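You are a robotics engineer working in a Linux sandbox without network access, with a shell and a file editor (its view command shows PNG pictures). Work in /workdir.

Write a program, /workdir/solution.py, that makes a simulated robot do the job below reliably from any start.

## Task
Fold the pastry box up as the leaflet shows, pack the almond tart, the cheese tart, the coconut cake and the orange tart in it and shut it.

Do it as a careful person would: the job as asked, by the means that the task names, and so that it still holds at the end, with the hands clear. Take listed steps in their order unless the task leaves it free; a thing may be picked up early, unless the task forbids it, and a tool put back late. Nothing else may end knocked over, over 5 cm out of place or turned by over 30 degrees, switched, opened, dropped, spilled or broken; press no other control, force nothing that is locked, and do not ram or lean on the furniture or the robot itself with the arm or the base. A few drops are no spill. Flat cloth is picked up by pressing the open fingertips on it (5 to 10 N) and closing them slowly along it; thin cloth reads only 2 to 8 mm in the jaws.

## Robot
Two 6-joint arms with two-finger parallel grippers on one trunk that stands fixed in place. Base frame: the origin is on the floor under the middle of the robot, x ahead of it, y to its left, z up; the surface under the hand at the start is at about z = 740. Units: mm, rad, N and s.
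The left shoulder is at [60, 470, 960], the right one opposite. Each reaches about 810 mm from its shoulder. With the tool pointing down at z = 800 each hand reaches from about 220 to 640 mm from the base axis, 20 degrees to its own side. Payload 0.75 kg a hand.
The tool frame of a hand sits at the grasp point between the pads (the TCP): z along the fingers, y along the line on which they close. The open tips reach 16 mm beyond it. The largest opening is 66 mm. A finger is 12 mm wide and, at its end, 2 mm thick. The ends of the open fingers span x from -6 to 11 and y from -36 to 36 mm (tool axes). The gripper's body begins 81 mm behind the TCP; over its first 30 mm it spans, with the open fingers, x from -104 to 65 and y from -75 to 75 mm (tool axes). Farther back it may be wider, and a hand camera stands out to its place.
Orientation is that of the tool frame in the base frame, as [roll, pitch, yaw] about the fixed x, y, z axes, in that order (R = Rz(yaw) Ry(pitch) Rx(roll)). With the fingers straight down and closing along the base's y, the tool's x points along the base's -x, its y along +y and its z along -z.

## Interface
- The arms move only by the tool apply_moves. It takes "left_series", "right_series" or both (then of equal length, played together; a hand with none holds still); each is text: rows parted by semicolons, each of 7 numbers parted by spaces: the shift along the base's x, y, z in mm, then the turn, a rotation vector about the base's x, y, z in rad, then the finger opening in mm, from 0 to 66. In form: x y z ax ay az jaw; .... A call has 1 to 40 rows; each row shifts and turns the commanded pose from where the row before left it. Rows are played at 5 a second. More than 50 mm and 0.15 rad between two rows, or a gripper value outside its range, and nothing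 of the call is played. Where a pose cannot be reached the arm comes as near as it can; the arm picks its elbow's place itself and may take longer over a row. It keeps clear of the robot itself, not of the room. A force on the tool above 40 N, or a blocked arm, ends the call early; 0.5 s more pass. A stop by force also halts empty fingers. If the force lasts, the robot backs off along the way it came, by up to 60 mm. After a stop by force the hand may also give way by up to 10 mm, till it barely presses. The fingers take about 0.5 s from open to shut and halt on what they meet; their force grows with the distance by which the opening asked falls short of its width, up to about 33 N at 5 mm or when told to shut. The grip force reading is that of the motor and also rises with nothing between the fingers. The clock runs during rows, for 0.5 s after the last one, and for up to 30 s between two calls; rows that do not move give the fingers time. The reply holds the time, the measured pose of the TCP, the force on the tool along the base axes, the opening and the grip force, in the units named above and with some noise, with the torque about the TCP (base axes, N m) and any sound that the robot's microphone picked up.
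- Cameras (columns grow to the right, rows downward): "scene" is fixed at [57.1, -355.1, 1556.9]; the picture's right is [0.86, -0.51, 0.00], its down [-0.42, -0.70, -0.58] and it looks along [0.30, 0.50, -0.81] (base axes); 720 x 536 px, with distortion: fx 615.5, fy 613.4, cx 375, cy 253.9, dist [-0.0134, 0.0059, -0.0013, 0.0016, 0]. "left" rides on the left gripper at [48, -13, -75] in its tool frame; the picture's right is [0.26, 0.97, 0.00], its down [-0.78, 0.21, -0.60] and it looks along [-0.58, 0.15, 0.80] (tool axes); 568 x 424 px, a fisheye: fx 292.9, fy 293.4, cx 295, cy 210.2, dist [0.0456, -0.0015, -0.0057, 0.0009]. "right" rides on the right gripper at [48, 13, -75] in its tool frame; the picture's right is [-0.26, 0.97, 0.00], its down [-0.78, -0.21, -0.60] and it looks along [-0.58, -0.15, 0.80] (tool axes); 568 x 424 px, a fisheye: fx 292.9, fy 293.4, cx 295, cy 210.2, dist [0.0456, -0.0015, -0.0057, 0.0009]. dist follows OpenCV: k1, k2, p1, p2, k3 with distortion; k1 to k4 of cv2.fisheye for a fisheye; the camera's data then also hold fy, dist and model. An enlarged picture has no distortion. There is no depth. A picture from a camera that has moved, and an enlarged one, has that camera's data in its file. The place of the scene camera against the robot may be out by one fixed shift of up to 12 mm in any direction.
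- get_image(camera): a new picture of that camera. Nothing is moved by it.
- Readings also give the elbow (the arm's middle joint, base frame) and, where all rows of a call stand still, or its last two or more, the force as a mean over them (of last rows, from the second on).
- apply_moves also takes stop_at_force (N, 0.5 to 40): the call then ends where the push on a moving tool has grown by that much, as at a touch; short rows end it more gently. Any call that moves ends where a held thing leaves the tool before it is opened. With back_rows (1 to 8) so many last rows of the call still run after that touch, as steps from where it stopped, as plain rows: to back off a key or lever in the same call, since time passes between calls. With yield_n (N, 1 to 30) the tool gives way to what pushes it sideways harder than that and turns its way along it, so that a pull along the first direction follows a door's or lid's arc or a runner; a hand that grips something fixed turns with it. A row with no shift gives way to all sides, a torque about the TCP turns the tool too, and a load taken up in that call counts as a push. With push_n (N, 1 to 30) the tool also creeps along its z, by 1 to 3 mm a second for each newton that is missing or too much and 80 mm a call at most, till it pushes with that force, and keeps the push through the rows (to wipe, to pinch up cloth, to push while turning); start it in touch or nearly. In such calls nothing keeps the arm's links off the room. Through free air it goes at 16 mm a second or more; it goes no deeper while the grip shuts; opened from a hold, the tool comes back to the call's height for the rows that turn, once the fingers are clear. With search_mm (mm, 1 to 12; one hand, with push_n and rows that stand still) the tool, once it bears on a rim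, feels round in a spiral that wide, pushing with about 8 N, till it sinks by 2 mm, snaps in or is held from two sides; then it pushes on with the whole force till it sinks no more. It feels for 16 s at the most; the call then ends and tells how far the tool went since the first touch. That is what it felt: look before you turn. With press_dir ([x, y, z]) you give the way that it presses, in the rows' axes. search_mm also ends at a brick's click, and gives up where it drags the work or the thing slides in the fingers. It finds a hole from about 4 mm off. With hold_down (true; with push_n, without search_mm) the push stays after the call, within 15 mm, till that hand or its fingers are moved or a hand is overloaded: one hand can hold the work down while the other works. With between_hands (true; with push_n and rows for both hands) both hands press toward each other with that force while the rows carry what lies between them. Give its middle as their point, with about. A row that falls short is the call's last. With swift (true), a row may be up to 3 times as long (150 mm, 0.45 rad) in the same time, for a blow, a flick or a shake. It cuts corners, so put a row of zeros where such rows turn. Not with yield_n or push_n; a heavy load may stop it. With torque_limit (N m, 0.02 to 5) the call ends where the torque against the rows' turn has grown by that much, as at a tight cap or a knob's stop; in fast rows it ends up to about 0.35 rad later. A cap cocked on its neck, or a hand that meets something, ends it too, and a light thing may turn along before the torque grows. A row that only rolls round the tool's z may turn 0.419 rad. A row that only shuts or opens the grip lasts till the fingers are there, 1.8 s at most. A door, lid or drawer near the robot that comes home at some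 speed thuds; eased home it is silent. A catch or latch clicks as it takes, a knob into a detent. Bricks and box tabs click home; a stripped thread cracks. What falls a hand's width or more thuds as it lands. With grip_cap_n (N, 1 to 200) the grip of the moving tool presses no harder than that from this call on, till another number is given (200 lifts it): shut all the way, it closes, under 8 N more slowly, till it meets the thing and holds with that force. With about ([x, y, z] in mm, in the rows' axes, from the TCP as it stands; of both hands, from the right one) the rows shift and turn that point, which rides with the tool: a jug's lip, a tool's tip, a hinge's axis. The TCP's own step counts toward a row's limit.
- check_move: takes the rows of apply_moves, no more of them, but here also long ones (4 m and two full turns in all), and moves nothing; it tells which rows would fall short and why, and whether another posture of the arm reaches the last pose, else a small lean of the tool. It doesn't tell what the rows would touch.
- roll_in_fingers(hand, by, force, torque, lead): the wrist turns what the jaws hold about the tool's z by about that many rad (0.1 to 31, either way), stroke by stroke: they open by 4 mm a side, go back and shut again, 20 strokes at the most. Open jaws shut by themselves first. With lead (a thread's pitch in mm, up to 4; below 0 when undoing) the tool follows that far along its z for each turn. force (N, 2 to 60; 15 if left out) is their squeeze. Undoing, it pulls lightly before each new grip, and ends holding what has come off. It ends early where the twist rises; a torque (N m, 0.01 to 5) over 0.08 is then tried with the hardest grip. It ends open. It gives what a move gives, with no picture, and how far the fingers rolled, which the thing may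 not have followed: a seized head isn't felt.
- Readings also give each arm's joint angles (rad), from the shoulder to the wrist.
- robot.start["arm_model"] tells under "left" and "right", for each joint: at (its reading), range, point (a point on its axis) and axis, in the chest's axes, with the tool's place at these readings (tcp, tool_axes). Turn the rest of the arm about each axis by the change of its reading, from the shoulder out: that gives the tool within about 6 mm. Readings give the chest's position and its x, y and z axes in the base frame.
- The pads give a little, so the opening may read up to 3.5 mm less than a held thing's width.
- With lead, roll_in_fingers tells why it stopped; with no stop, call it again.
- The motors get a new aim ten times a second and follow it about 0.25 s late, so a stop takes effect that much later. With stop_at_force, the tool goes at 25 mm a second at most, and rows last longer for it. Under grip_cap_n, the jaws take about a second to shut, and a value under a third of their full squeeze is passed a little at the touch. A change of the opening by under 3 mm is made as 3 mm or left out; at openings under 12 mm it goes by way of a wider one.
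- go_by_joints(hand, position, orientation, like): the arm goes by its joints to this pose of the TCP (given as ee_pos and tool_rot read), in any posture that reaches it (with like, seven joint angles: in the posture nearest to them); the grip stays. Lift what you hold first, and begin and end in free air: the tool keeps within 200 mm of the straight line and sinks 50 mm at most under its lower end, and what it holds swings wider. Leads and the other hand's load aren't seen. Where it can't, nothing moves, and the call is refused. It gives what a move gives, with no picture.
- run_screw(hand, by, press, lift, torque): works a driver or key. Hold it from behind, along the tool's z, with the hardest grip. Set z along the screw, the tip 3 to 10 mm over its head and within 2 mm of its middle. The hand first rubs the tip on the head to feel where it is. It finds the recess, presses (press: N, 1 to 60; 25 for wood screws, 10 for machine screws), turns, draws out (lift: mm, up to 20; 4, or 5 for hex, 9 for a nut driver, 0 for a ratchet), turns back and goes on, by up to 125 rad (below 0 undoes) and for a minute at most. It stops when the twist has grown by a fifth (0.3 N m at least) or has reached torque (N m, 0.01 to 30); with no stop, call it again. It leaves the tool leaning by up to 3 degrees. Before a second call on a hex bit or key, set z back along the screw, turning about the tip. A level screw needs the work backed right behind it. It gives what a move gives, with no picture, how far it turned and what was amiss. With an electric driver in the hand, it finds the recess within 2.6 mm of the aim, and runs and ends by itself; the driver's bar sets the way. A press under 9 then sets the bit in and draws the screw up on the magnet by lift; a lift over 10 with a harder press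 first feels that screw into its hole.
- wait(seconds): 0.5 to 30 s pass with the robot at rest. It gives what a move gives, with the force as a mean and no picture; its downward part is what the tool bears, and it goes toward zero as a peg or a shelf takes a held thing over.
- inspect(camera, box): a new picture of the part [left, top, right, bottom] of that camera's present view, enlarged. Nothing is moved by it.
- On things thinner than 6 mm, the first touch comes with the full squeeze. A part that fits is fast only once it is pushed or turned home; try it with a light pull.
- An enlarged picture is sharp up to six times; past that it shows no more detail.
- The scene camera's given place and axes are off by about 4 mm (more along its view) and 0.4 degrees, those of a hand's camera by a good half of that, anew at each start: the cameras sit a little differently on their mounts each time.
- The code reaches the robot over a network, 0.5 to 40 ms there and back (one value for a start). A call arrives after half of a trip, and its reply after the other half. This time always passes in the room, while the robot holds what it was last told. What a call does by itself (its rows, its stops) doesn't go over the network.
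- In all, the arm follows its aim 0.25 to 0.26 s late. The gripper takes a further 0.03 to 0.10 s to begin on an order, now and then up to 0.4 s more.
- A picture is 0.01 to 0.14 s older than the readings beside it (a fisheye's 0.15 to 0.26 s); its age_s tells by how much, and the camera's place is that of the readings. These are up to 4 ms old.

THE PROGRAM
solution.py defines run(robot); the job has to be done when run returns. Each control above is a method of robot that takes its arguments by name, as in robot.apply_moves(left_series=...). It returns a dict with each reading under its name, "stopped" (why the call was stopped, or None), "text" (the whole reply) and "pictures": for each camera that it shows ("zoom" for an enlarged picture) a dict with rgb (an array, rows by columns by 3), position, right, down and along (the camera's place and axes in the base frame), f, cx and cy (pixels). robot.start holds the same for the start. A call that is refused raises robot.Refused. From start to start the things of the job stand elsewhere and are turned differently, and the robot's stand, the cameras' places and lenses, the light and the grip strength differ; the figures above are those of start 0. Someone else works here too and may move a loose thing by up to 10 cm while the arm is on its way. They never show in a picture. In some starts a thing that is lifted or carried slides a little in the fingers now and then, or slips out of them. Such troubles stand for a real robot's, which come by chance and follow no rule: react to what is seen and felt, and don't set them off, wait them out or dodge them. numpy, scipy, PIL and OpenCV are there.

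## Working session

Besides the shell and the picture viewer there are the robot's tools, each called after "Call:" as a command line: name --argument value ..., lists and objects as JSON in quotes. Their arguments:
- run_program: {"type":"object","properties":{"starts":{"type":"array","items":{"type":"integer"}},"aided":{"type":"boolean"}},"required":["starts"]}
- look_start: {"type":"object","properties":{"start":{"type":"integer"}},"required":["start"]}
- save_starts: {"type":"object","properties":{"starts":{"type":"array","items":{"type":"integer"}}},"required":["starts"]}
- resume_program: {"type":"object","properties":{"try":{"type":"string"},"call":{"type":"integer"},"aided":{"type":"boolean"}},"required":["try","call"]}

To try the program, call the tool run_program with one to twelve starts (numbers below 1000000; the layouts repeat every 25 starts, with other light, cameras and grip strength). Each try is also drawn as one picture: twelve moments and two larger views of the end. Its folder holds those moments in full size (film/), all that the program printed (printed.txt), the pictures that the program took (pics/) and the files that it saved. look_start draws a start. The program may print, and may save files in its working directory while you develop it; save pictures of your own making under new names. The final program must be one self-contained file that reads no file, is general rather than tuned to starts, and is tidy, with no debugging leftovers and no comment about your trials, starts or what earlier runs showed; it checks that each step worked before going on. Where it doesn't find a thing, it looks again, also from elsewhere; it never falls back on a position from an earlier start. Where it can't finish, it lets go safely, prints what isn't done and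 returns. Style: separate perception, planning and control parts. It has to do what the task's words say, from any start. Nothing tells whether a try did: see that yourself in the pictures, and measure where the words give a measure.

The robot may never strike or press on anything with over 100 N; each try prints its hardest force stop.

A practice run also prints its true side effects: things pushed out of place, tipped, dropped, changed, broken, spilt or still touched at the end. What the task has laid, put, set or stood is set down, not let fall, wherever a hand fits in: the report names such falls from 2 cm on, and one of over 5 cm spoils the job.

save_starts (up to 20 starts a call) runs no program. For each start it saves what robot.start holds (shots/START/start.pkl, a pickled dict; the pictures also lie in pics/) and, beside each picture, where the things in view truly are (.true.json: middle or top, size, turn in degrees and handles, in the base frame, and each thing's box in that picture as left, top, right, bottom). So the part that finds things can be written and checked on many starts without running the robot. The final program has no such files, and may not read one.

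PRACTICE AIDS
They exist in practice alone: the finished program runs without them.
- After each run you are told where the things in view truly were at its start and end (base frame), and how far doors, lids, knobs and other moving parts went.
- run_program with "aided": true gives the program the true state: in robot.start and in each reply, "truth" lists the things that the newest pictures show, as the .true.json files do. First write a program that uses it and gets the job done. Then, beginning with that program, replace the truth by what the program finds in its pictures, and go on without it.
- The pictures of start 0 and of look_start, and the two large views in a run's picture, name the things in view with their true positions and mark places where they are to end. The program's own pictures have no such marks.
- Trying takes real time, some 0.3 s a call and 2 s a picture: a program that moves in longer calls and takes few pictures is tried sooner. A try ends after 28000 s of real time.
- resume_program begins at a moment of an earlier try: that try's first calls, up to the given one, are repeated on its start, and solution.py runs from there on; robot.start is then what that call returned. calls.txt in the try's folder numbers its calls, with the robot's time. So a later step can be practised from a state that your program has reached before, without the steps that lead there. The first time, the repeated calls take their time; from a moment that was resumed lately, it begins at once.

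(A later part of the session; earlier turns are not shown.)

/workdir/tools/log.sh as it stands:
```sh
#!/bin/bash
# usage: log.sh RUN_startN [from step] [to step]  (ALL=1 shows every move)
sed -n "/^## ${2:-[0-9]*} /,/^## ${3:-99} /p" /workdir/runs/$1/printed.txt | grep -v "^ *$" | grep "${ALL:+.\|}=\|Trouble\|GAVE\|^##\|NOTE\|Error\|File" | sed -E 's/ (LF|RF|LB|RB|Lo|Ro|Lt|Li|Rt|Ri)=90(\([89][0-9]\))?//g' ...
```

```bash
cd /workdir && cat src/f1_worker.py src/f3_job.py
```

```text
# ---------------------------------------------------------------------------
# Control: looking at the box, getting about it and holding it
# ---------------------------------------------------------------------------

HOLDING_FORCE = 18


class Worker:
    """The rig together with what it knows of itself and of the box."""

    def __init__(self, robot):
        self.rig = Rig(robot)
        self.left, self.right = self.rig.arms.values()
        self.box = self.calibration = self.holder = self.held_at = None
        self.place = None   # where the box should stand
        self.unsure = []    # the creases that were worked on in the present step

    def travel(self, hand, target, jaw=JAW_MAX, then=()):
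        """Go to a pose or to joint angles by a free way."""
        arm, other = self.rig.arms[hand], self.rig.arms[OTHER[hand]]
        goal = target if target.ndim == 1 else arm.joints_for(target)
        way = route(hand, arm.goal, goal, max(jaw, arm.jaw), self.box, arm_points(other.hand, other.joints, other.jaw))
        if not arm.command_known:
            self.rig.reset(hand, arm.goal)
        arm.trim = np.zeros(6)
        self.rig.move(hand, [*way[:-1], (goal, jaw)], 230)
        self.rig.move(hand, then, 120)

    def park(self, hand):
        self.travel(hand, PARKED[hand])

    def withdraw(self):
        """Let go of the box with both hands, wherever they are, and take them away from it."""
        near = [arm for arm in (self.left, self.right) if gaps(arm_points(arm.hand, arm.joints, arm.jaw), self.box).min() < 40]
        for arm in near:
            arm.trim = np.zeros(6)
            with suppress(Failed):
                self.rig.move(arm.hand, [arm.joints, min(arm.opening + 30, JAW_MAX)])
            for _ in range(3):
                with suppress(Failed):
                    self.rig.move(arm.hand, [shifted(drawn_back(arm.aim, 22), 5 * EZ)], 80)
        for hand in HANDS:
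            with suppress(Failed):
                self.park(hand)

    def view(self, hand):
        return self.calibration.place(self.rig.picture(hand))

    def view_from(self, hand, tip):
        self.travel(hand, tip)
        return self.view(hand)

    def find_blank(self):
        for camera in ("scene", *HANDS):
            view, guess = self.rig.picture(camera), Box(345, 200, 0)
            if fit_view(view, guess, 190, 55):
                frame = view.read @ inverse(view.frame) @ guess.frame
                return Box(*frame[:2, 3], deg(np.arctan2(frame[1, 0], frame[0, 0])))
        return None

    def calibrate(self):
        """Find the flat blank, and learn from it where the hands truly are."""
        self.box = self.find_blank()
        for hand in HANDS:
            self.rig.reset(hand, PARKED[hand])
        self.box = self.box or self.find_blank()
        if self.box is None:
            raise Failed("the flat box is not to be seen")
        views = []
        for hand in HANDS[::-1]:
            for spec in CALIBRATION_GAZES[hand]:
                self.travel(hand, gaze(hand, carry(self.box.frame, (30, 0, 0)), *spec))
                view = self.rig.picture(hand)
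                views += [view] * bool(fit_view(view, self.box, 70, 12.5))
                view.maps.clear()
            self.park(hand)
            if sum(view.camera == hand for view in views) < 4:
                raise Failed(f"the {hand} hand's camera does not find the flat box")
        calibration, self.box, agreed = calibrate(views, self.box)
        if np.sort(agreed)[2] < 0.55:
            raise Failed("the pictures of the flat box disagree")
        self.calibration = calibration
        for hand in HANDS:
            self.rig.arms[hand].calibrate(calibration.offsets[hand])

    def look(self, hands=HANDS):
        """Find the box anew, and the angles of the creases that were worked on."""
        gazes, views = [(hand, tip) for hand, tip in box_gazes(self.box) if hand in hands], []
        for first in range(0, len(gazes), 2):
            views += [self.view_from(hand, tip) for hand, tip in gazes[first:first + 2]]
            box, agreed = follow_box(views, self.box, self.unsure)
            if agreed > 0.55:
                self.box = box
                return
        raise Failed("the box is not to be seen")

    @contextmanager
    def bending(self, angles):
        """Work on some creases, which should end at about these angles."""
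        self.unsure += [name for name in angles if name not in self.unsure]
        yield
        self.box = self.box.folded(angles)

    def expect(self, name, low, high=180):
        if not low <= self.box.angles[name] <= high:
            raise Failed(f"the crease of the {name} stands at {self.box.angles[name]:.0f} degrees")

    def pinch(self, hand="left"):
        self.rig.move(hand, [0, 0])
        if not 0.7 < self.rig.arms[hand].opening < 14:
            raise Failed("the fingers have missed the card")

    def take(self, hand, grip, jaw=50):
        self.travel(hand, drawn_back(grip, 58), jaw)
        self.rig.move(hand, [grip], 100)
        self.rig.settle(hand, within=3)
        self.pinch(hand)

    def let_go(self, hand, jaw=30):
        self.rig.move(hand, [jaw, drawn_back(self.rig.arms[hand].aim, 62)])

    def press_down(self, tip):
        self.rig.move("right", [tip, self.right.bearing(tip, -HOLDING_FORCE * EZ)], 60)

    def held_by(self, hand):
        self.holder = self.rig.arms[hand]
        self.held_at = self.holder.tip[:2, 3] - self.box.place[:2]

    def follow_holder(self):
        """Shift the box by as much as the hand that holds it has given way."""
        self.box = self.box.at(*self.holder.tip[:2, 3] - self.held_at, self.box.heading)

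    @contextmanager
    def held_down(self, by_front=False):
        """Keep the box still with the right hand, on its flat right side or by its front wall."""
        tip, jaw = (front_grip(self.box), 36) if by_front else (holding_down(self.box, HOLDING_FORCE), JAW_MAX)
        self.travel("right", shifted(tip, 80 * EZ), jaw, then=[shifted(tip, 12 * EZ)])
        if by_front:
            self.rig.move("right", [tip], 60)
            self.pinch("right")
            self.held_by("right")
            self.press_down(tip)
        else:
            self.press_down(tip)
            self.held_by("right")
        yield
        self.rig.move("right", [self.right.joints_for(tip), jaw], 80)
        self.rig.move("right", [shifted(tip, 80 * EZ)])
        self.park("right")
# ---------------------------------------------------------------------------
# The job: packing and shutting, and the order of all steps
# ---------------------------------------------------------------------------

PASTRY_GRIP, TRIES = 2.5, 5


class Job(Folder):

    def __init__(self, robot):
        super().__init__(robot)
        self.packed = {}        # the spot of each pastry that is in the box
        self.taken_at = None    # where the right hand took the pastry that it has

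    def survey(self):
        """Where each pastry stands that is not yet packed."""
        names = [name for name in PASTRIES if name not in self.packed]
        tops, colours = [], []
        for target in (*TRAY_TARGETS, self.box.place[:2]):
            view = self.view_from("right", table_gaze(target))
            for top in find_pastries(view, target, 260):
                if not self.box.holds(top) and all(np.linalg.norm(top - other) > 35 for other in tops):
                    tops.append(top)
                    colours.append(filling_colour(view, top))
            if len(tops) >= len(names):
                return {name: tops[index] for name, index in zip(names, tell_apart(names, colours))}
        raise Failed("a pastry is not to be seen")

    def bring_to_tray(self):
        self.park("left")
        tops = list(self.survey().values())
        middle = np.mean(tops, 0)
        place = packing_place(self.box, find_tray(self.view_from("right", table_gaze(middle)), middle), tops)
        self.park("right")
        self.stand_at(place)

    def has_pastry(self):
        return 36 < self.right.opening < 57

    def carry_pastry(self, steps, speed):
        self.rig.move("right", steps, speed, PASTRY_GRIP, carrying=True)
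        if not self.has_pastry():
            raise Failed("the fingers do not have the pastry")

    def come_to(self, tip, speed):
        self.rig.move("right", [tip], speed)
        self.rig.settle("right", within=1.8)

    def grasp(self, grip):
        self.come_to(grip, 50)
        self.taken_at = grip
        self.carry_pastry([0, 0], 80)

    def sight(self, top, within):
        """Where the right hand's camera now sees a pastry."""
        for seen in find_pastries(self.view("right"), top, within):
            if np.linalg.norm(seen - top) < within:
                return seen
        raise Failed("the pastry is no longer where it was")

    def pick_up(self, top, tilt, others):
        """Look at a pastry from above and again from where the fingers all but reach it, and lift it with a light grip."""
        self.travel("right", picking(self.box, top, tilt, others)[0])
        top = self.sight(top, 25)
        above, grip = picking(self.box, top, tilt, others)
        self.come_to(drawn_back(grip, 24), 100)
        self.sight(top, 7)
        self.grasp(grip)
        self.carry_pastry([shifted(grip, 25 * EZ), shifted(above, 30 * EZ)], 80)

    def set_down(self, down):
        over = shifted(down, 27 * EZ)
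        self.carry_pastry([over], 80)
        self.rig.settle("right", PASTRY_GRIP, 1.5)
        self.rig.move("right", [down], 50, PASTRY_GRIP)
        self.rig.move("right", [RELEASE_JAW, RELEASE_JAW], grip=PASTRY_GRIP)
        self.taken_at = None
        self.rig.move("right", [over], 100)

    def view_box(self):
        view = self.view("right")
        if not stands_still(view, self.box):
            raise Failed("the box is no longer where it was")
        return view

    def put_in(self, spot):
        """Set the pastry that the hand has down on its spot."""
        before_box = shifted(drawn_back(over_box(self.box, spot), 40), -60 * self.box.frame[:3, 0])
        self.right.trim = np.zeros(6)
        self.carry_pastry([self.right.joints_for(before_box)], 150)
        self.view_box()
        self.carry_pastry([over_box(self.box, spot)], 100)
        self.rig.settle("right", PASTRY_GRIP, 3)
        self.set_down(placing(self.box, spot))
        self.rig.move("right", [over_box(self.box, spot)], 100)

    def free_spots(self):
        return [spot for spot in SPOTS if spot not in self.packed.values()]

    def newly_packed(self):
        """Look into the box. Gives a pastry that has come into it, if any, and the free spot nearest to that."""
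        def off(pair):
            return np.linalg.norm(pair[0] - spot_top(self.box, pair[1]))

        self.travel("right", inside_gaze(self.box))
        tops = [top for top in find_pastries(self.view_box(), self.box.place, 70)
                if self.box.holds(top) and all(off((top, spot)) > PASTRY_RADIUS for spot in self.packed.values())]
        return min(itertools.product(tops, self.free_spots()), default=None, key=off)

    def straighten(self, top, spot):
        """Set a pastry in the box right if it has come down beside its spot, so far as the fingers can get at it."""
        x, y, _ = carry(inverse(self.box.frame), top)
        grip = placing(self.box, spot._replace(x=np.clip(x, spot.x - 6, spot.x + 6), y=y))
        others = [spot_top(self.box, other) for other in self.packed.values()]
        if np.hypot(x - spot.x, y - spot.y) > 7 and abs(x - spot.x) < 15 and fingers_fit(self.box, grip, RELEASE_JAW, others, 0):
            self.travel("right", over_box(self.box, spot), RELEASE_JAW)
            self.come_to(shifted(grip, 27 * EZ), 100)
            self.grasp(grip)
            self.set_down(placing(self.box, spot))
            self.rig.move("right", [over_box(self.box, spot)], 100)

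    def pack(self, name):
        found = self.newly_packed()
        if not found:
            others = self.survey()
            top = others.pop(name)
            spot = spot_for(top, others.values(), self.free_spots())
            self.pick_up(top, spot.tilt, others.values())
            self.put_in(spot)
            found = self.newly_packed()
        if not found:
            raise Failed("the pastry is not in the box")
        self.straighten(*found)
        self.packed[name] = found[1]

    def withdraw(self):
        """Put a pastry that is still in the fingers back, before letting go of everything."""
        if self.taken_at is not None and self.has_pastry():
            with suppress(Failed):
                self.carry_pastry([shifted(tip, (TABLE + 110 - tip[2, 3]) * EZ) for tip in (self.right.tip, self.taken_at)], 80)
                self.set_down(self.taken_at)
        self.taken_at = None
        super().withdraw()

    def reach_tuck(self, touch):
        """Bring a right fingertip down on the outside of the tuck."""
        first, jaw = touch(self.box, self.box.angles["lid"], self.box.angles["tuck"])
        clear = shifted(first, -15 * self.box.panel_frames()["tuck"][:3, 2])
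        self.travel("right", drawn_back(clear, 50), jaw, then=[clear])
        self.rig.move("right", [first], 60)

    def draw_lid_over(self):
        """Draw the lid forward by its tuck. With that bent square the push runs along the lid, and doesn't tip the box."""
        lid = self.box.angles["lid"]
        self.reach_tuck(tuck_push)
        way = [(lid + 3, 78), *((angle, 98) for angle in np.linspace(lid + 8, 48, 6))]
        self.rig.move("right", [tuck_push(self.box, *angles) for angles in way], 70)
        self.rig.wait(4)
        self.rig.move("right", [tuck_push(self.box, *angles) for angles in ((36, 88), (26, 70), (14, 45))], 70)
        self.rig.move("right", [drawn_back(self.right.aim, 60)])

    def tuck_in(self):
        """Bend the tuck well past square, and steer it down inside the front wall."""
        lid = min(self.box.angles["lid"], 53)
        self.reach_tuck(tuck_pinch)
        for part in ([(lid + 3, 78), (0.7 * lid + 16, 95), (0.3 * lid + 37, 100), (53, 108)], [(60, 126)]):
            self.rig.move("right", [tuck_pinch(self.box, *angles) for angles in part], 50)
            self.rig.settle("right", within=2)
        self.rig.move("right", [tuck_pinch(self.box, 72, 116)], 40)
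        if self.right.shortfall > 13:
            raise Failed("the tuck has caught on the front wall")

    def press_lid(self):
        way = [pressing_home(self.box, angle) for angle in (73, 83, 92)]
        self.rig.move("right", [*((tip, JAW_MAX) for tip in way), self.right.bearing(way[-1], -5 * EZ)], 40)
        self.rig.wait(CREASE_TIME)
        self.right.trim = np.zeros(6)
        self.rig.move("right", [self.right.joints, shifted(self.right.tip, 70 * EZ)], 60)

    def shut(self):
        """Shut the lid with the right hand, while the left one keeps the box from sliding back."""
        stop, self.place = backstop(self.box), None
        self.travel("left", drawn_back(stop, 70), then=[drawn_back(stop, 15)])
        self.rig.settle("left", within=2)
        self.rig.move("left", [stop], 40)
        if self.box.angles["lid"] < 15:
            with self.bending({"lid": 26, "tuck": 56}):
                self.draw_lid_over()
            self.look(["right"])
            self.expect("lid", 15)
        with self.bending({"lid": 90}):
            if self.box.angles["lid"] < 68:
                self.tuck_in()
            else:
                self.travel("right", pressing_home(self.box, 50))
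            self.press_lid()
        self.box = self.box.folded({"tuck": 90, "back": 90})
        self.let_go("left", JAW_MAX)
        self.park("left")
        self.unsure = ["lid"]
        self.look()
        self.unsure.append("tuck")
        self.expect("lid", 174 - self.box.angles["back"])
        self.park("right")

    def steps(self):
        return [
            ("finding the flat box", self.calibrate),
            ("bringing the flat box into reach", partial(self.stand_at, BACK_WALL_PLACE)),
            ("raising the back wall", partial(self.raise_wall, "back", BACK_WALL_PLACE)),
            ("squaring the back wall", partial(self.square_wall, "back")),
            ("making room for the front wall", partial(self.stand_at, FRONT_WALL_PLACE)),
            ("raising the front wall", partial(self.raise_wall, "front", LEFT_SIDE_PLACE)),
            ("squaring the front wall", partial(self.square_wall, "front")),
            ("folding the left ears", partial(self.fold_ears, "left")),
            ("folding the left side", partial(self.fold_side, "left")),
            ("turning the box round", partial(self.stand_at, RIGHT_SIDE_PLACE)),
            ("folding the right ears", partial(self.fold_ears, "right")),
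            ("folding the right side", partial(self.fold_side, "right")),
            ("folding the wings", self.fold_wings),
            ("folding the tuck", self.fold_tuck),
            ("bringing the box to the tray", self.bring_to_tray),
            *((f"packing the {name}", partial(self.pack, name)) for name in PASTRIES),
            ("shutting the box", self.shut),
        ]

    def attempt(self, words, step):
        """Do a step; where it goes wrong, let go, look and begin it again. Tells whether it is done."""
        slack, self.unsure = 1, []
        for _ in range(TRIES):
            try:
                self.stand_at(self.place, slack)
                step()
                return True
            except Failed as trouble:
                print(f"Trouble in {words}: {trouble}.")
                slack = 0.3 if isinstance(trouble, Unreachable) else 1
            if self.calibration:
                self.withdraw()
                with suppress(Failed):
                    self.look()
        return False


def run(robot):
    job = Job(robot)
    steps = job.steps()
    while steps and job.attempt(*steps[0]):
        del steps[0]
    print(f"Not done: {', '.join(words for words, _ in steps)}." if steps else "The box is folded, packed and shut.")
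```

```bash
cd /workdir && cat src/b_box.py; cat tools/walls.py; python3 tools/walls.py 090
```

```text
# ---------------------------------------------------------------------------
# The box: rigid panels joined by creases. Its frame lies on the table under the
# middle of the floor, with x toward the lid and y to the left.
# ---------------------------------------------------------------------------

TABLE, CARD, RIM = 740.0, 2.8, 64.0
WALL_X, LID_X, TUCK_X, FRONT_EDGE, TUCK_EDGE = 66.4, 127.6, 256.6, -127.2, 310.5
EAR_Y, OUTER_Y, TOP_Y, INNER_Y, WING_Y = 90.0, 93.2, 154.3, 161.0, 82.0
EAR_EDGE, SIDE_EDGE, WING_EDGE, TAB_X = 152.3, 219.8, 134.0, 35.0
SIGN, END = {"left": 1, "right": -1}, {"back": 1, "front": -1}


class Panel:
    """A panel's outline in the flat blank, and the crease that joins it to its parent."""

    def __init__(self, parent, pivot, axis, outline):
        self.parent, self.axis = parent, axis
        self.pivot = vec(*pivot, CARD / 2)
        flat = np.array(outline, float)
        x, y = flat.T
        self.outline = flat if np.sum(x * np.roll(y, -1) - y * np.roll(x, -1)) > 0 else flat[::-1]
        self.sides = ConvexHull(flat).equations

    def outside(self, points):
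        """About how far points of the flat blank lie outside this panel; below zero within it."""
        return (points[..., :2] @ self.sides[:, :2].T + self.sides[:, 2]).max(-1)


def make_panels():
    def both(half):
        return half + [(x, -y) for x, y in half[::-1] if y]

    panels = {
        "floor": Panel(None, (0, 0), EZ, both([(WALL_X, OUTER_Y), (-WALL_X, OUTER_Y)])),
        "front": Panel("floor", (-WALL_X, 0), EY, both(
            [(-WALL_X, EAR_Y), (FRONT_EDGE, EAR_Y), (FRONT_EDGE, 10.5), (-120, 7.5), (-116.7, 0)])),
        "back": Panel("floor", (WALL_X, 0), -EY, both([(LID_X, EAR_Y), (WALL_X, EAR_Y)])),
        "lid": Panel("back", (LID_X, 0), -EY, both([(TUCK_X, WING_Y), (LID_X, WING_Y)])),
        "tuck": Panel("lid", (TUCK_X, 0), -EY, both(
            [(TUCK_EDGE, 58), (308, 67.5), (301, 75), (291, 77.6), (TUCK_X, 77.6)])),
    }
    ear = np.array([(70, EAR_Y), (125.7, EAR_Y), (123.4, 127.4), (110, EAR_EDGE), (73.7, EAR_EDGE), (70, 149)])
    wing = np.array([(130.5, WING_Y), (250, WING_Y), (232.5, WING_EDGE), (186, WING_EDGE),
                     (157, 115), (143, 104), (134.5, 92.5)])
    for side, s in SIGN.items():
        for wall, end in END.items():
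            panels[f"{side} {wall} ear"] = Panel(wall, (0, s * EAR_Y), s * EX, ear * (end, s))
        panels[f"{side} wing"] = Panel("lid", (0, s * WING_Y), s * EX, wing * (1, s))
        parent = "floor"
        for part, y0, x0, y1, x1 in (("outer", OUTER_Y, 68.2, TOP_Y, 68.2), ("top", TOP_Y, 64, INNER_Y, 64),
                                     ("inner", INNER_Y, 64, SIDE_EDGE, 61.2)):
            outline = [(-x0, s * y0), (x0, s * y0), (x1, s * y1), (-x1, s * y1)]
            panels[f"{side} {part}"] = Panel(parent, (0, s * y0), s * EX, outline)
            parent = f"{side} {part}"
    return panels


PANELS = make_panels()
NAMES = list(PANELS)


def hangs_on(name, creases):
    """Whether a panel moves with one of these creases."""
    return name is not None and (name in creases or hangs_on(PANELS[name].parent, creases))


class Box:
    """Where the box stands and how far each crease is folded, in degrees."""

    def __init__(self, x, y, heading, angles=None):
        self.x, self.y, self.heading = self.place = x, y, heading
        self.angles = {**dict.fromkeys(PANELS, 0.0), **(angles or {})}
        self.frame = pose((x, y, TABLE), turn(EZ * rad(heading)))
        self.frames = None

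    def at(self, x, y, heading):
        return Box(x, y, heading, self.angles)

    def folded(self, angles):
        return Box(self.x, self.y, self.heading, {**self.angles, **angles})

    def near(self, place, slack=1):
        return np.all(apart(self.frame, Box(*place).frame) < slack * vec(24, rad(11)))

    def holds(self, point):
        return PANELS["floor"].outside(carry(inverse(self.frame), point)) < 0

    def fast(self, name):
        """Whether a crease is held square by a finished side."""
        side, *part = name.split()
        return side in SIGN and part != ["wing"] and self.angles[f"{side} top"] == 90

    def curl(self, side):
        """How far a side's inner wall is curled over from its outer one."""
        return self.angles[f"{side} top"] + self.angles[f"{side} inner"]

    def panel_frames(self):
        """For each panel, the frame that takes its points in the flat blank to where they are."""
        if self.frames is None:
            self.frames = {}
            for name, panel in PANELS.items():
                parent = self.frames.get(panel.parent, self.frame)
                self.frames[name] = parent @ hinge(panel.pivot, panel.axis, self.angles[name])
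        return self.frames

    def stacked_frames(self):
        return np.array(list(self.panel_frames().values()))
"""walls.py GLOBS: per run the peak and rest of the walls, and the back wall through the left side"""
import sys,glob,re
for d in sorted(sum([glob.glob('/workdir/runs/%s*'%g) for g in sys.argv[1].split(',')],[])):
    S={}; step=None; peak={3:[0],6:[0]}; rest={}; seen={}; tr={}; b8=[]; dx=''; lid=0; n={3:0,6:0}
    for l in open(d+'/printed.txt'):
        if l.startswith('##'):
            if step is not None: rest[step]=dict(S)
            step=int(l.split()[1])
        if 'Trouble' in l:
            tr[step]=tr.get(step,0)+1
            if step in peak: peak[step].append(0)
        if 'LOOK' in l:
            m=re.findall(r'\[([^]]*)\]',l)
            if step==3 and len(m)>1: dx='%.0f'%(float(m[0].split()[0])-float(m[1].split()[0]))
            for k,v in re.findall(r' (B|F)=([-0-9.]+)',l): seen[step,k]=v
            continue
        for k,v in re.findall(r'(\w+)=([-0-9.]+)',l): S[k]=float(v)
        if step in peak: peak[step][-1]=max(peak[step][-1],S.get('B' if step==3 else 'F',0))
        if step==8 and re.search(r' B=| lid=',l) and len(b8)<6: b8.append('%.0f/%.0f'%(S.get('B',0),S.get('lid',0)))
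    if 7 in rest: print(d[14:].replace('_start','/').ljust(8),'dx',dx,'B',peak[3],rest[3].get('B'),'seen',seen.get((3,'B')),'| F',peak[6],rest[6].get('F'),'seen',seen.get((6,'F')),'| B7',rest[7].get('B'),' '.join(b8),'TROUBLE8' if 8 in tr else '')
090/102  dx 5 B [156.8] 97.4 seen 97 | F [152.7] 91.8 seen 94 | B7 87.7 82/0 92/0 90/0 87/0 86/0 88/0 
090/107  dx -0 B [153.4] 92.1 seen 92 | F [150.8] 90.0 seen 89 | B7 84.7 92/0 
090/109  dx -11 B [152.6] 91.4 seen 91 | F [150.5] 89.8 seen 92 | B7 85.7 82/0 92/0 89/0 87/0 
090/115  dx 8 B [150.2] 89.4 seen 89 | F [150.7] 89.9 seen 92 | B7 82.7 82/0 90/0 88/0 86/0 84/0 TROUBLE8
090/122  dx -2 B [150.9] 89.9 seen 90 | F [149.6] 89.0 seen 91 | B7 84.7 83/0 90/0 
090/124  dx -8 B [151.6] 90.5 seen 90 | F [150.9] 90.7 seen 90 | B7 84.2 91/0 90/0 87/0 
090/127  dx 2 B [150.5] 89.6 seen 89 | F [149.5] 89.2 seen 92 | B7 85.1 82/0 90/0 87/0 
090/152  dx 3 B [156.9] 96.3 seen 95 | F [150.8] 90.0 seen 92 | B7 88.0 82/-1 92/-1 82/-1 84/-1 84/0 90/0 TROUBLE8
```

```bash
cd /workdir && for s in 102 152; do ALL=1 W=110 tools/log.sh 090_start$s 3 3 | grep -E "B=|LOOK" | cut -c1-130 | head -40; echo; done; python3 tools/walls.py 07,08 | cut -c1-130
```

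```text
  107 l [35 69 38] e[4 1 2] F12 j0.0 B=127.1 LB=0.7
  108 l [30 69 33] e[4 1 2] F10 j0.0 B=134.8
  109 wait l [30 69 33] e[4 1 2] F11 j0.0 LB=-0.9
  110 l [30 69 32] e[5 1 3] F12 j0.0 B=136.2 RB=-1.6
  111 wait l [29 69 31] e[4 1 2] F10 j0.0 B=137.7 LB=-4.3 RB=-4.1
  112 l [29 69 30] e[5 1 3] F13 j0.0 B=139.2 LB=-6.0 RB=-5.7
  113 wait l [29 69 29] e[5 1 3] F12 j0.0 B=140.4 LB=-9.8 RB=-8.7
  114 l [28 68 28] e[5 0 4] F14 j0.0 LB=-11.8 RB=-10.5
  115 wait l [27 69 28] e[5 1 4] F13 j0.0 B=142.8 LB=-16.0 RB=-14.0
  116 wait l [27 69 27] e[4 1 3] F12 j0.0 B=144.5 LB=-21.3 RB=-19.1
  117 l [62 68 50] e[3 0 -0] F12 j0.0 B=92.3 LB=-3.4 RB=-6.2
  118 l [89 69 46] e[2 1 -1] F12 j0.0 B=84.6
  128 LOOK 0.85 [314.5 284.8  -1.7] [310. 283.  -2.] B=84 LB=-6(-3) RB=-8 1.1s
  134 l [34 69 37] e[3 1 1] F12 j0.0 B=130.5
  135 l [30 68 33] e[3 0 2] F10 j0.0 B=137.4
  136 wait l [30 69 33] e[3 1 2] F8 j0.0 LB=-5.2
  137 l [29 69 31] e[4 1 3] F11 j0.0 B=139.8 LB=-6.7 RB=-7.7
  138 wait l [28 69 31] e[3 1 2] F10 j0.0 LB=-12.0 RB=-11.5
  139 l [27 69 29] e[3 1 3] F12 j0.0 B=143.0 LB=-15.1 RB=-14.3
  140 wait l [27 69 29] e[3 1 2] F11 j0.0 LB=-19.4 RB=-17.9
  141 l [26 69 27] e[3 1 3] F14 j0.0 B=144.9 LB=-20.7 RB=-19.1
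  142 wait l [26 69 27] e[3 1 3] F14 j0.0 LB=-23.5 RB=-21.8
  143 l [25 69 27] e[4 1 5] F18 j0.0 B=146.8 LB=-25.0 RB=-23.4
  144 wait l [24 69 26] e[3 1 4] F16 j0.0 LB=-28.0 RB=-27.3
  145 l [24 68 25] e[4 0 6] F19 j0.0 B=148.7 LB=-29.4
  146 wait l [24 68 25] e[4 0 6] F19 j0.0 LB=-33.2 RB=-31.8
  147 l [23 68 24] e[4 0 7] F22 j0.0 B=150.3 LB=-35.5 RB=-34.3
  148 wait l [23 68 23] e[4 0 6] F19 j0.0 B=151.9 LB=-41.9 RB=-41.2
  149 l [23 69 22] e[4 1 8] F25 j0.0 B=153.6 LB=-46.3 RB=-45.8
  150 wait l [22 68 20] e[3 0 6] F19 j0.0 B=156.8 LB=-58.7 RB=-58.6
  151 wait l [21 68 19] e[2 0 5] F20 j0.0 LB=-62.2 RB=-64.1
  152 l [59 68 51] e[-0 -0 1] F10 j0.0 B=97.4 LB=-34.1 RB=-35.4
  163 LOOK 0.83 [313.9 285.1  -1.4] [309. 283.  -2.] B=97 LB=-34 RB=-35 1.0s
  168 l [109 111 33] e[-0 2 -2] F16 j2.0 box=(375,288,742,-21,0) B=95.7
  176 LOOK 0.85 [381.1 290.4 -20.1] [376. 288. -21.] B=95 LB=-32 RB=-35 0.9s
  191 LOOK 0.85 [378.9 286.8 -19.7] [373. 284. -20.] B=95 LF=29 LB=-32 RB=-35 0.4s
  203 l [-51 114 28] e[-3 -1 0] F11 j2.1 F=131.2 B=93.7 LF=-11.4
  206 l [-75 116 33] e[-3 -0 -0] F10 j2.0 box=(366,266,741,-6,0) F=76.8 B=92.5 LF=-1.1
  213 LOOK 0.85 [371.9 268.7  -5.1] [366. 266.  -5.] F=77 B=93 LB=-32 RB=-35 0.9s
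  219 l [-34 20 38] e[-3 -2 2] F18 j0.0 box=(366,264,741,-5,0) F=138.7 B=87.6 LF=-2.6 RF=-2.4

  109 l [37 70 37] e[6 2 1] F12 j0.0 B=126.4 LB=0.8 Lt=1.3
  110 l [32 70 33] e[5 2 3] F11 j0.0 B=134.6
  111 wait l [32 70 33] e[6 2 2] F11 j0.0 LB=-0.6
  112 l [31 70 31] e[5 2 3] F13 j0.0 B=137.5 LB=-2.2 RB=-2.2
  113 wait l [29 70 31] e[4 2 2] F9 j0.0 LB=-6.1 RB=-5.6
  114 l [29 70 29] e[5 2 3] F14 j0.0 B=140.4 LB=-8.1 RB=-7.4
  115 wait l [28 70 29] e[4 2 3] F13 j0.0 LB=-12.9 RB=-11.3
  116 l [28 70 28] e[6 2 4] F16 j0.0 B=143.0 LB=-15.1 RB=-13.3
  117 wait l [28 70 28] e[5 2 4] F15 j0.0 LB=-18.8 RB=-16.7
  118 wait l [27 70 26] e[5 2 2] F12 j0.0 B=145.6 LB=-23.8 RB=-22.1
  119 l [62 70 50] e[3 2 -0] F10 j0.0 B=94.1 LB=-3.3 RB=-8.6
  120 l [90 68 46] e[4 0 0] F12 j0.0 B=85.5
  130 LOOK 0.84 [306.6 291.1  -4.1] [304. 288.  -4.] B=84 LB=-5(-3) RB=-11(-9) 1.1s
  136 l [34 69 36] e[3 1 1] F12 j0.0 B=131.3
  137 l [31 69 33] e[4 1 2] F10 j0.0 B=137.7
  138 wait l [31 69 33] e[4 1 2] F9 j0.0 LB=-5.3
  139 l [29 69 31] e[4 1 3] F12 j0.0 B=139.9 LB=-6.9
  140 wait l [29 69 30] e[4 1 2] F10 j0.0 B=141.2 LB=-12.3 RB=-12.7
  141 l [29 69 29] e[5 1 3] F13 j0.0 B=143.2 LB=-15.0 RB=-14.9
  142 wait l [28 69 29] e[4 1 2] F13 j0.0 LB=-19.0 RB=-18.2
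  143 l [27 69 27] e[4 1 3] F16 j0.0 B=145.1 LB=-20.6 RB=-19.7
  144 wait l [27 69 27] e[4 1 3] F14 j0.0 LB=-24.0 RB=-22.6
  145 l [26 69 26] e[5 1 4] F18 j0.0 B=147.5 LB=-26.1 RB=-24.8
  146 wait l [26 69 25] e[4 1 3] F16 j0.0 LB=-29.9 RB=-28.6
  147 l [25 69 25] e[5 1 5] F22 j0.0 B=149.4 LB=-31.9 RB=-30.5
  148 wait l [25 69 24] e[4 1 5] F20 j0.0 B=150.7 LB=-37.4 RB=-36.4
  149 l [24 69 23] e[5 1 6] F24 j0.0 LB=-40.5 RB=-39.8
  150 wait l [24 69 21] e[4 1 5] F19 j0.0 B=154.2 LB=-49.9 RB=-49.6
  151 wait l [23 69 20] e[3 1 3] F17 j0.0 B=156.9 lid=-4.4 LB=-60.9 RB=-61.4
  152 l [62 68 50] e[3 0 -0] F11 j0.0 B=96.3 lid=0.4 LB=-32.5 RB=-33.3
  163 LOOK 0.83 [305.2 291.5  -3.6] [302. 288.  -4.] B=95 LB=-34 RB=-33 1.1s
  168 l [113 108 34] e[1 -1 -1] F16 j2.0 box=(373,287,742,-22,0) B=94.9
  176 LOOK 0.88 [376.7 291.2 -22. ] [373. 288. -22.] B=95 LB=-32 RB=-33 0.9s
  191 LOOK 0.83 [376.5 289.8 -22. ] [373. 286. -22.] B=95 LF=30 LB=-32 RB=-33 0.4s
  202 l [-49 115 29] e[-1 -0 1] F11 j2.0 F=130.3 B=93.5 LF=-10.8
  212 LOOK 0.86 [365.4 264.2  -7.1] [362. 261.  -7.] F=77 B=93 LB=-32 RB=-33 0.9s
  218 l [-32 20 37] e[-1 -2 1] F15 j0.0 box=(362,259,741,-8,0) F=137.8 B=88.4 LF=-1.8 RF=-1.8
  220 wait l [-26 19 32] e[0 -3 1] F16 j0.0 F=144.6 B=87.2 LF=-18.6 RF=-17.0
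  225 wait l [-22 19 27] e[2 -3 1] F11 j0.0 F=150.8 B=86.0 LF=-39.5 RF=-38.8
  237 LOOK 0.88 [368.2 262.9  -8. ] [365. 259.  -8.] F=92(90) B=86 LF=-12 RF=-16(-19) LB=-32 RB=-33 1.3s

072/1    dx -4 B [155.0] 93.5 seen 93 | F [150.2] 89.7 seen 92 | B7 84.0 82/0 92/1 88/1 86/1 85/1 91/1 TROUBLE8
072/10   dx 2 B [148.0] 87.6 seen 87 | F [147.7] 88.8 seen 88 | B7 82.4 81/0 TROUBLE8
072/11   dx 6 B [148.9] 88.4 seen 87 | F [147.4] 87.2 seen 86 | B7 82.6 89/0 83/0 89/0 88/0 86/0 84/0 TROUBLE8
072/17   dx -3 B [150.7] 89.9 seen 90 | F [152.2] 87.9 seen 90 | B7 83.5 91/1 85/1 86/1 88/1 88/-2 
072/4    dx -5 B [148.6] 88.1 seen 87 | F [147.3] 81.2 seen 83 | B7 83.4 89/0 84/0 86/0 88/0 88/-2 
072/5    dx 3 B [148.8] 88.3 seen 87 | F [148.3] 88.5 seen 91 | B7 83.6 82/0 TROUBLE8
072/6    dx 1 B [147.9] 87.5 seen 87 | F [146.8] 86.7 seen 89 | B7 82.4 88/2 83/2 85/2 87/2 87/-1 
072/8    dx 4 B [151.9] 90.9 seen 90 | F [146.9] 87.2 seen 89 | B7 85.1 88/0 
073/1    dx -4 B [155.0] 93.4 seen 92 | F [145.8] 86.9 seen 90 | B7 84.8 92/1 88/1 86/1 89/-1 TROUBLE8
073/10   dx 2 B [148.0] 87.6 seen 88 | F [148.0] 88.3 seen 87 | B7 82.4 88/0 84/0 86/0 88/0 88/-2 
073/11   dx 7 B [151.9] 90.9 seen 90 | F [150.8] 90.1 seen 89 | B7 83.6 86/0 85/0 TROUBLE8
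073/12   dx 0 B [146.6] 86.4 seen 85 | F [152.7] 91.1 seen 94 | B7 81.1 79/0 87/0 82/0 84/0 82/0 84/-1 TROUBLE8
073/13   dx -4 B [153.5] 92.2 seen 91 | F [150.5] 89.8 seen 92 | B7 86.9 82/0 92/1 86/1 88/1 88/-1 
073/4    dx -5 B [147.9] 87.6 seen 86 | F [148.0] 88.3 seen 91 | B7 82.0 88/0 84/0 86/0 88/0 88/-2 
073/5    dx 4 B [152.9] 91.7 seen 91 | F [148.3] 89.3 seen 91 | B7 86.0 82/0 92/1 85/1 87/1 88/-1 
073/8    dx 3 B [148.5] 88.1 seen 87 | F [151.3] 90.3 seen 93 | B7 81.9 89/1 84/1 86/1 88/1 88/-1 
074/10   dx 2 B [148.0] 87.6 seen 87 | F [147.7] 88.1 seen 87 | B7 82.5 88/0 83/0 86/0 88/0 
074/11   dx 7 B [149.5] 88.9 seen 89 | F [149.9] 89.5 seen 89 | B7 82.9 90/0 85/0 86/0 88/0 
074/12   dx -0 B [147.5] 87.1 seen 86 | F [149.9] 89.4 seen 92 | B7 81.7 88/2 82/2 83/2 86/2 88/2 88/0 
074/14   dx -4 B [150.5] 89.7 seen 90 | F [151.9, 149.7] 90.6 seen 90 | B7 83.8 90/1 85/1 86/1 88/1 88/0 
074/16   dx -4 B [155.3] 93.6 seen 93 | F [150.1] 89.6 seen 92 | B7 82.6 92/1 89/1 
074/18   dx 2 B [110.9, 150.8] 89.9 seen 90 | F [151.9] 90.6 seen 92 | B7 83.1 81/-0 91/1 86/1 88/1 88/-2 91/1 TROUBLE8
074/19   dx -7 B [153.6] 92.0 seen 92 | F [147.9] 88.3 seen 91 | B7 87.7 84/0 92/1 86/1 88/1 88/-0 
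074/21   dx -9 B [151.3] 90.3 seen 90 | F [150.3] 89.7 seen 88 | B7 84.6 91/1 85/1 88/1 88/0 
079/27   dx 4 B [148.9] 88.3 seen 87 | F [147.9] 89.0 seen 91 | B7 84.1 82/0 89/0 84/0 86/0 88/0 
079/28   dx -4 B [151.9] 90.8 seen 90 | F [148.2] 88.4 seen 91 | B7 84.6 83/0 91/1 86/1 88/1 
079/32   dx -1 B [152.4] 91.3 seen 90 | F [150.9] 85.9 seen 88 | B7 85.2 91/1 86/1 88/1 
079/34   dx -12 B [153.7] 92.3 seen 92 | F [150.0] 89.5 seen 92 | B7 86.1 82/0 92/1 87/1 88/1 
079/40   dx 7 B [152.5] 91.3 seen 90 | F [146.9] 87.6 seen 87 | B7 85.7 84/0 92/1 88/1 
079/45   dx -9 B [150.6] 89.7 seen 90 | F [151.1] 89.5 seen 90 | B7 85.3 83/0 90/1 84/1 86/1 88/1 
079/48   dx -10 B [152.3] 91.0 seen 90 | F [149.4] 89.8 seen 92 | B7 86.6 82/0 91/2 87/2 
079/49   dx -5 B [149.6] 89.0 seen 88 | F [150.1] 89.6 seen 92 | B7 83.4 90/0 85/0 86/0 88/0 
083/102  dx 5 B [145.6] 85.5 seen 84 | F [148.5] 89.1 seen 91 | B7 79.9 86/0 81/0 85/0 86/0 
```

```bash
cd /workdir && ALL=1 W=150 tools/log.sh 090_start115 8 8 | cut -c1-190 | head -110
```

```text
## 8 folding the left side
  237 r [-70 -70 46] e[-3 2 -0] F17 j2.5 box=(353,269,742,-7,0) F=89.2 B=81.5 RF=-11.1
  238 r [-73 -74 46] e[0 26 55] F36 j2.5 box=(349,270,742,-4,0) F=85.8
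  241 r [-60 -74 63] e[-1 -2 -2] F22 j2.5 box=(356,266,753,-7,8) F=89.8 RF=-12.3
  242 l [-37 182 28] e[0 4 -0] F14 j65.9 Lo=2.2
  243 r [-70 -77 44] e[3 24 54] F23 j2.5 box=(354,265,743,-7,1) F=85.9 RF=-9.0 Lo=6.1 Lt=3.6 Li=3.2 che=(306,-31,755,0)
  244 l [-37 172 60] e[0 3 -0] F12 j65.9 Lo=15.5 Lt=10.1 Li=9.1
  245 l [-38 172 60] e[-1 3 0] F5 j4.3 Lo=31.6
  246 l [-37 172 60] e[-0 3 1] F7 j2.2 
  247 l [-36 169 64] e[4 18 3] F17 j2.2 Lo=33.8 Lt=12.4
  248 l [-37 150 72] e[4 15 3] F14 j2.9 Lt=42.6
  249 l [-42 128 67] e[-1 10 1] F14 j2.9 box=(350,262,742,-5,0) F=88.3 RF=-11.2 Lo=32.5 Lt=77.9 Li=3.8 Ro=1.7 alm=(396,-22,755,0) che=(306,-33,755,0) 
  250 l [-35 146 57] e[0 -13 -1] F10 j3.2 box=(353,260,742,-7,0) RF=-8.2 Lo=18.5 Lt=69.7 Li=13.7 alm=(395,-25,755,0) che=(306,-36,755,0) coc=(407,-124
  251 l [-34 143 48] e[1 -14 -1] F10 j3.2 Lo=11.1 Li=30.9 Ro=0.3
  252 l [-37 136 67] e[0 -0 -1] F12 j2.2 Lo=31.2 Lt=59.7 Li=19.7
  253 l [-38 117 84] e[-1 1 -2] F12 j2.2 Lo=54.9 Lt=44.1 Li=13.8
  254 l [-44 166 108] e[-0 -1 -2] F8 j30.2 Lo=23.6 Lt=38.1 Li=11.9
  257 l [84 160 179] e[-0 -0 0] F13 j0.0 B=90.1 RB=-14.1
  260 l [-25 129 60] e[0 3 0] F13 j48.2 Lo=56.8 Lt=55.2 Li=15.0
  261 l [-24 79 54] e[1 2 1] F11 j54.0.0.4 Lt=59.1 Li=16.5
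  262 l [-24 74 42] e[1 0 1] F6 j46.1 Lt=87.9 Li=24.2
  263 l [-24 83 19] e[1 1 2] F9 j26.3 Lt=99.3 Li=59.1
  264 l [-27 86 21] e[-2 -4 -0] F13 j21.6 RF=-9.5 Lo=89.0 Lt=91.5 Li=71.6
  265 l [-28 87 24] e[-3 -3 -1] F13 j18.0 box=(352,261,746,-6,3) F=90.8 B=87.7 Lt=81.4 Li=86.3
  266 l [-29 88 27] e[-4 -2 -2] F14 j15.8 box=(351,261,748,-6,4) Lt=76.5 Li=93.7 Ro=2.0
  267 l [-25 87 20] e[0 -3 2] F11 j16.6 box=(352,259,741,-6,0) F=87.7 RF=-8.2
  268 l [-25 87 16] e[-0 -3 1] F11 j17.3 
  269 l [-25 87 14] e[-0 -3 2] F7 j18.0 
  270 l [-25 87 10] e[0 -3 3] F16 j18.0 
  271 l [-25 85 8] e[-0 -5 1] F2 j40.0 Lt=78.3 Li=81.0
  272 l [-29 90 18] e[-4 0 -3] F17 j8.6 box=(351,260,749,-6,4) F=91.4 Lt=68.9 Li=111.1
  273 l [-29 90 17] e[-4 0 -1] F7 j9.0 
  274 l [-27 90 16] e[-2 0 1] F6 j9.7 box=(352,259,747,-7,4)
  275 l [-26 90 12] e[-1 -0 0] F6 j9.4 
  276 l [-27 90 9] e[-2 0 2] F11 j9.0 box=(351,258,742,-6,0) RF=-11.4
  277 l [-26 88 10] e[-1 -2 3] F2 j40.3 F=89.5 B=86.5 RF=-10.1 Lt=71.4 Li=91.5
  278 l [-26 85 89] e[-1 -5 0] F9 j40.3 LB=87.8 Lo=51.4 Lt=52.8 Li=64.0
  284 LOOK 0.70 [357.5 244.5  -6.9] [351. 258.  -6.] F=91(89) B=80(86) lid=4(0) LF=13(89) RF=-16(-9) LB=105(88) RB=-18(-14) Lo=39(51) Lt=46(53) Li=70(
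Trouble in folding the left side: the crease of the left outer stands at 39 degrees.
  285 r [-65 -57 45] e[1 3 8] F25 j32.0 RF=-14.7
  286 r [-68 -75 60] e[-1 -0 2] F25 j32.0 
  287 r [-69 -89 82] e[-2 1 2] F12 j32.0 
  288 r [-69 -103 102] e[-2 1 1] F19 j32.0 
  296 LOOK 0.78 [356.4 246.7  -6.7] [351. 259.  -6.] F=92(88) B=82(86) LF=15(89) RF=-16(-15) LB=109(88) RB=-18(-14) Lo=40(51) Lt=51(53) Li=61(64) 4.5s
  call 299 NOTE stopped in row 3 (left hand): the force on the tool passed its limit at 61 N (the readings []
Trouble in folding the left side: a move ended early (stopped in row 3 (left hand): the force on the tool passed its limit at 61 N (the readings are f
  300 l [-53 119 60] e[-1 0 1] F7 j65.9 box=(364,252,741,-8,0) LB=86.2 Lo=48.6 Lt=61.2 Li=58.6 alm=(398,-33,755,0) che=(309,-42,755,0) coc=(407,-133,7
  301 l [-53 119 87] e[-1 0 1] F9 j65.9 Lt=53.6
  302 l [-53 119 114] e[-0 0 0] F8 j65.9 
  303 l [-52 120 142] e[0 1 1] F8 j65.9 
  313 LOOK 0.81 [370.  243.7  -8.3] [364. 252.  -8.] F=91(88) B=85(87) LF=32(89) RF=-16(-15) LB=113(86) RB=-18(-14) Lo=43(49) Lt=46(54) Li=61(59) 4.6s
  call 316 NOTE stopped in row 3 (left hand): the force on the tool passed its limit at 55 N (the readings []
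Trouble in folding the left side: a move ended early (stopped in row 3 (left hand): the force on the tool passed its limit at 55 N (the readings are f
  317 l [-47 117 60] e[-0 1 0] F6 j65.5 box=(374,244,741,-9,0) LB=89.1 Lo=47.4 Lt=57.0 Li=63.6 alm=(400,-41,755,0) che=(310,-48,755,0) coc=(407,-141,7
  318 l [-46 116 87] e[1 -0 0] F8 j65.9 Lt=53.6
  319 l [-46 115 115] e[2 -1 1] F8 j65.9 
  320 l [-46 114 141] e[1 -2 0] F8 j65.9 
  330 LOOK 0.78 [379.9 239.1  -9.7] [374. 244.  -9.] F=91(88) B=86 lid=-2(0) LF=31(89) RF=-16(-15) LB=114(88) RB=-18(-14) Lo=44(47) Lt=51(54) Li=66(64
  call 333 NOTE stopped in row 3 (left hand): the force on the tool passed its limit at 49 N (the readings []
Trouble in folding the left side: a move ended early (stopped in row 3 (left hand): the force on the tool passed its limit at 49 N (the readings are f
  334 l [-42 118 58] e[-0 0 -0] F4 j65.9 box=(388,233,741,-10,0) LB=86.9 Lo=44.4 Lt=61.9 Li=59.4 alm=(403,-51,755,0) che=(313,-55,755,0) coc=(407,-151
  335 l [-41 117 87] e[1 -1 2] F8 j65.9 Lt=53.6
  336 l [-43 117 113] e[-1 -1 1] F9 j65.9 
  337 l [-44 117 140] e[-2 -1 1] F9 j65.9 
  347 LOOK 0.83 [393.9 229.2 -10.9] [388. 233. -10.] F=91(88) B=87 lid=-2(0) LF=82(89) RF=-16(-15) LB=108(87) RB=-18(-14) Lo=44 Lt=50(54) Li=62(60) 4.
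  350 l [-10 91 59] e[24 -3 24] F33 j38.5 B=83.7 Li=63.3 Lw=-1.9
  351 l [-9 91 60] e[25 -3 24] F34 j38.5 
  call 352 NOTE stopped in row 1 (left hand): the force on the tool passed its limit at 44 N (the readings []
Trouble in folding the left side: a move ended early (stopped in row 1 (left hand): the force on the tool passed its limit at 44 N (the readings are f
  353 l [-9 92 59] e[-0 0 -0] F2 j65.9 
  354 l [-8 92 89] e[2 -0 3] F8 j65.9 
  355 l [-11 92 116] e[2 -0 3] F8 j65.9 
  356 l [-13 93 142] e[1 -0 3] F8 j65.9 
  366 LOOK 0.83 [393.7 229.  -10.9] [388. 233. -10.] F=91(88) B=84 lid=-3(0) LF=83(89) RF=-16(-15) LB=106(87) RB=-18(-14) Lo=44 Lt=51(54) Li=65 4.6s
GAVE UP
```

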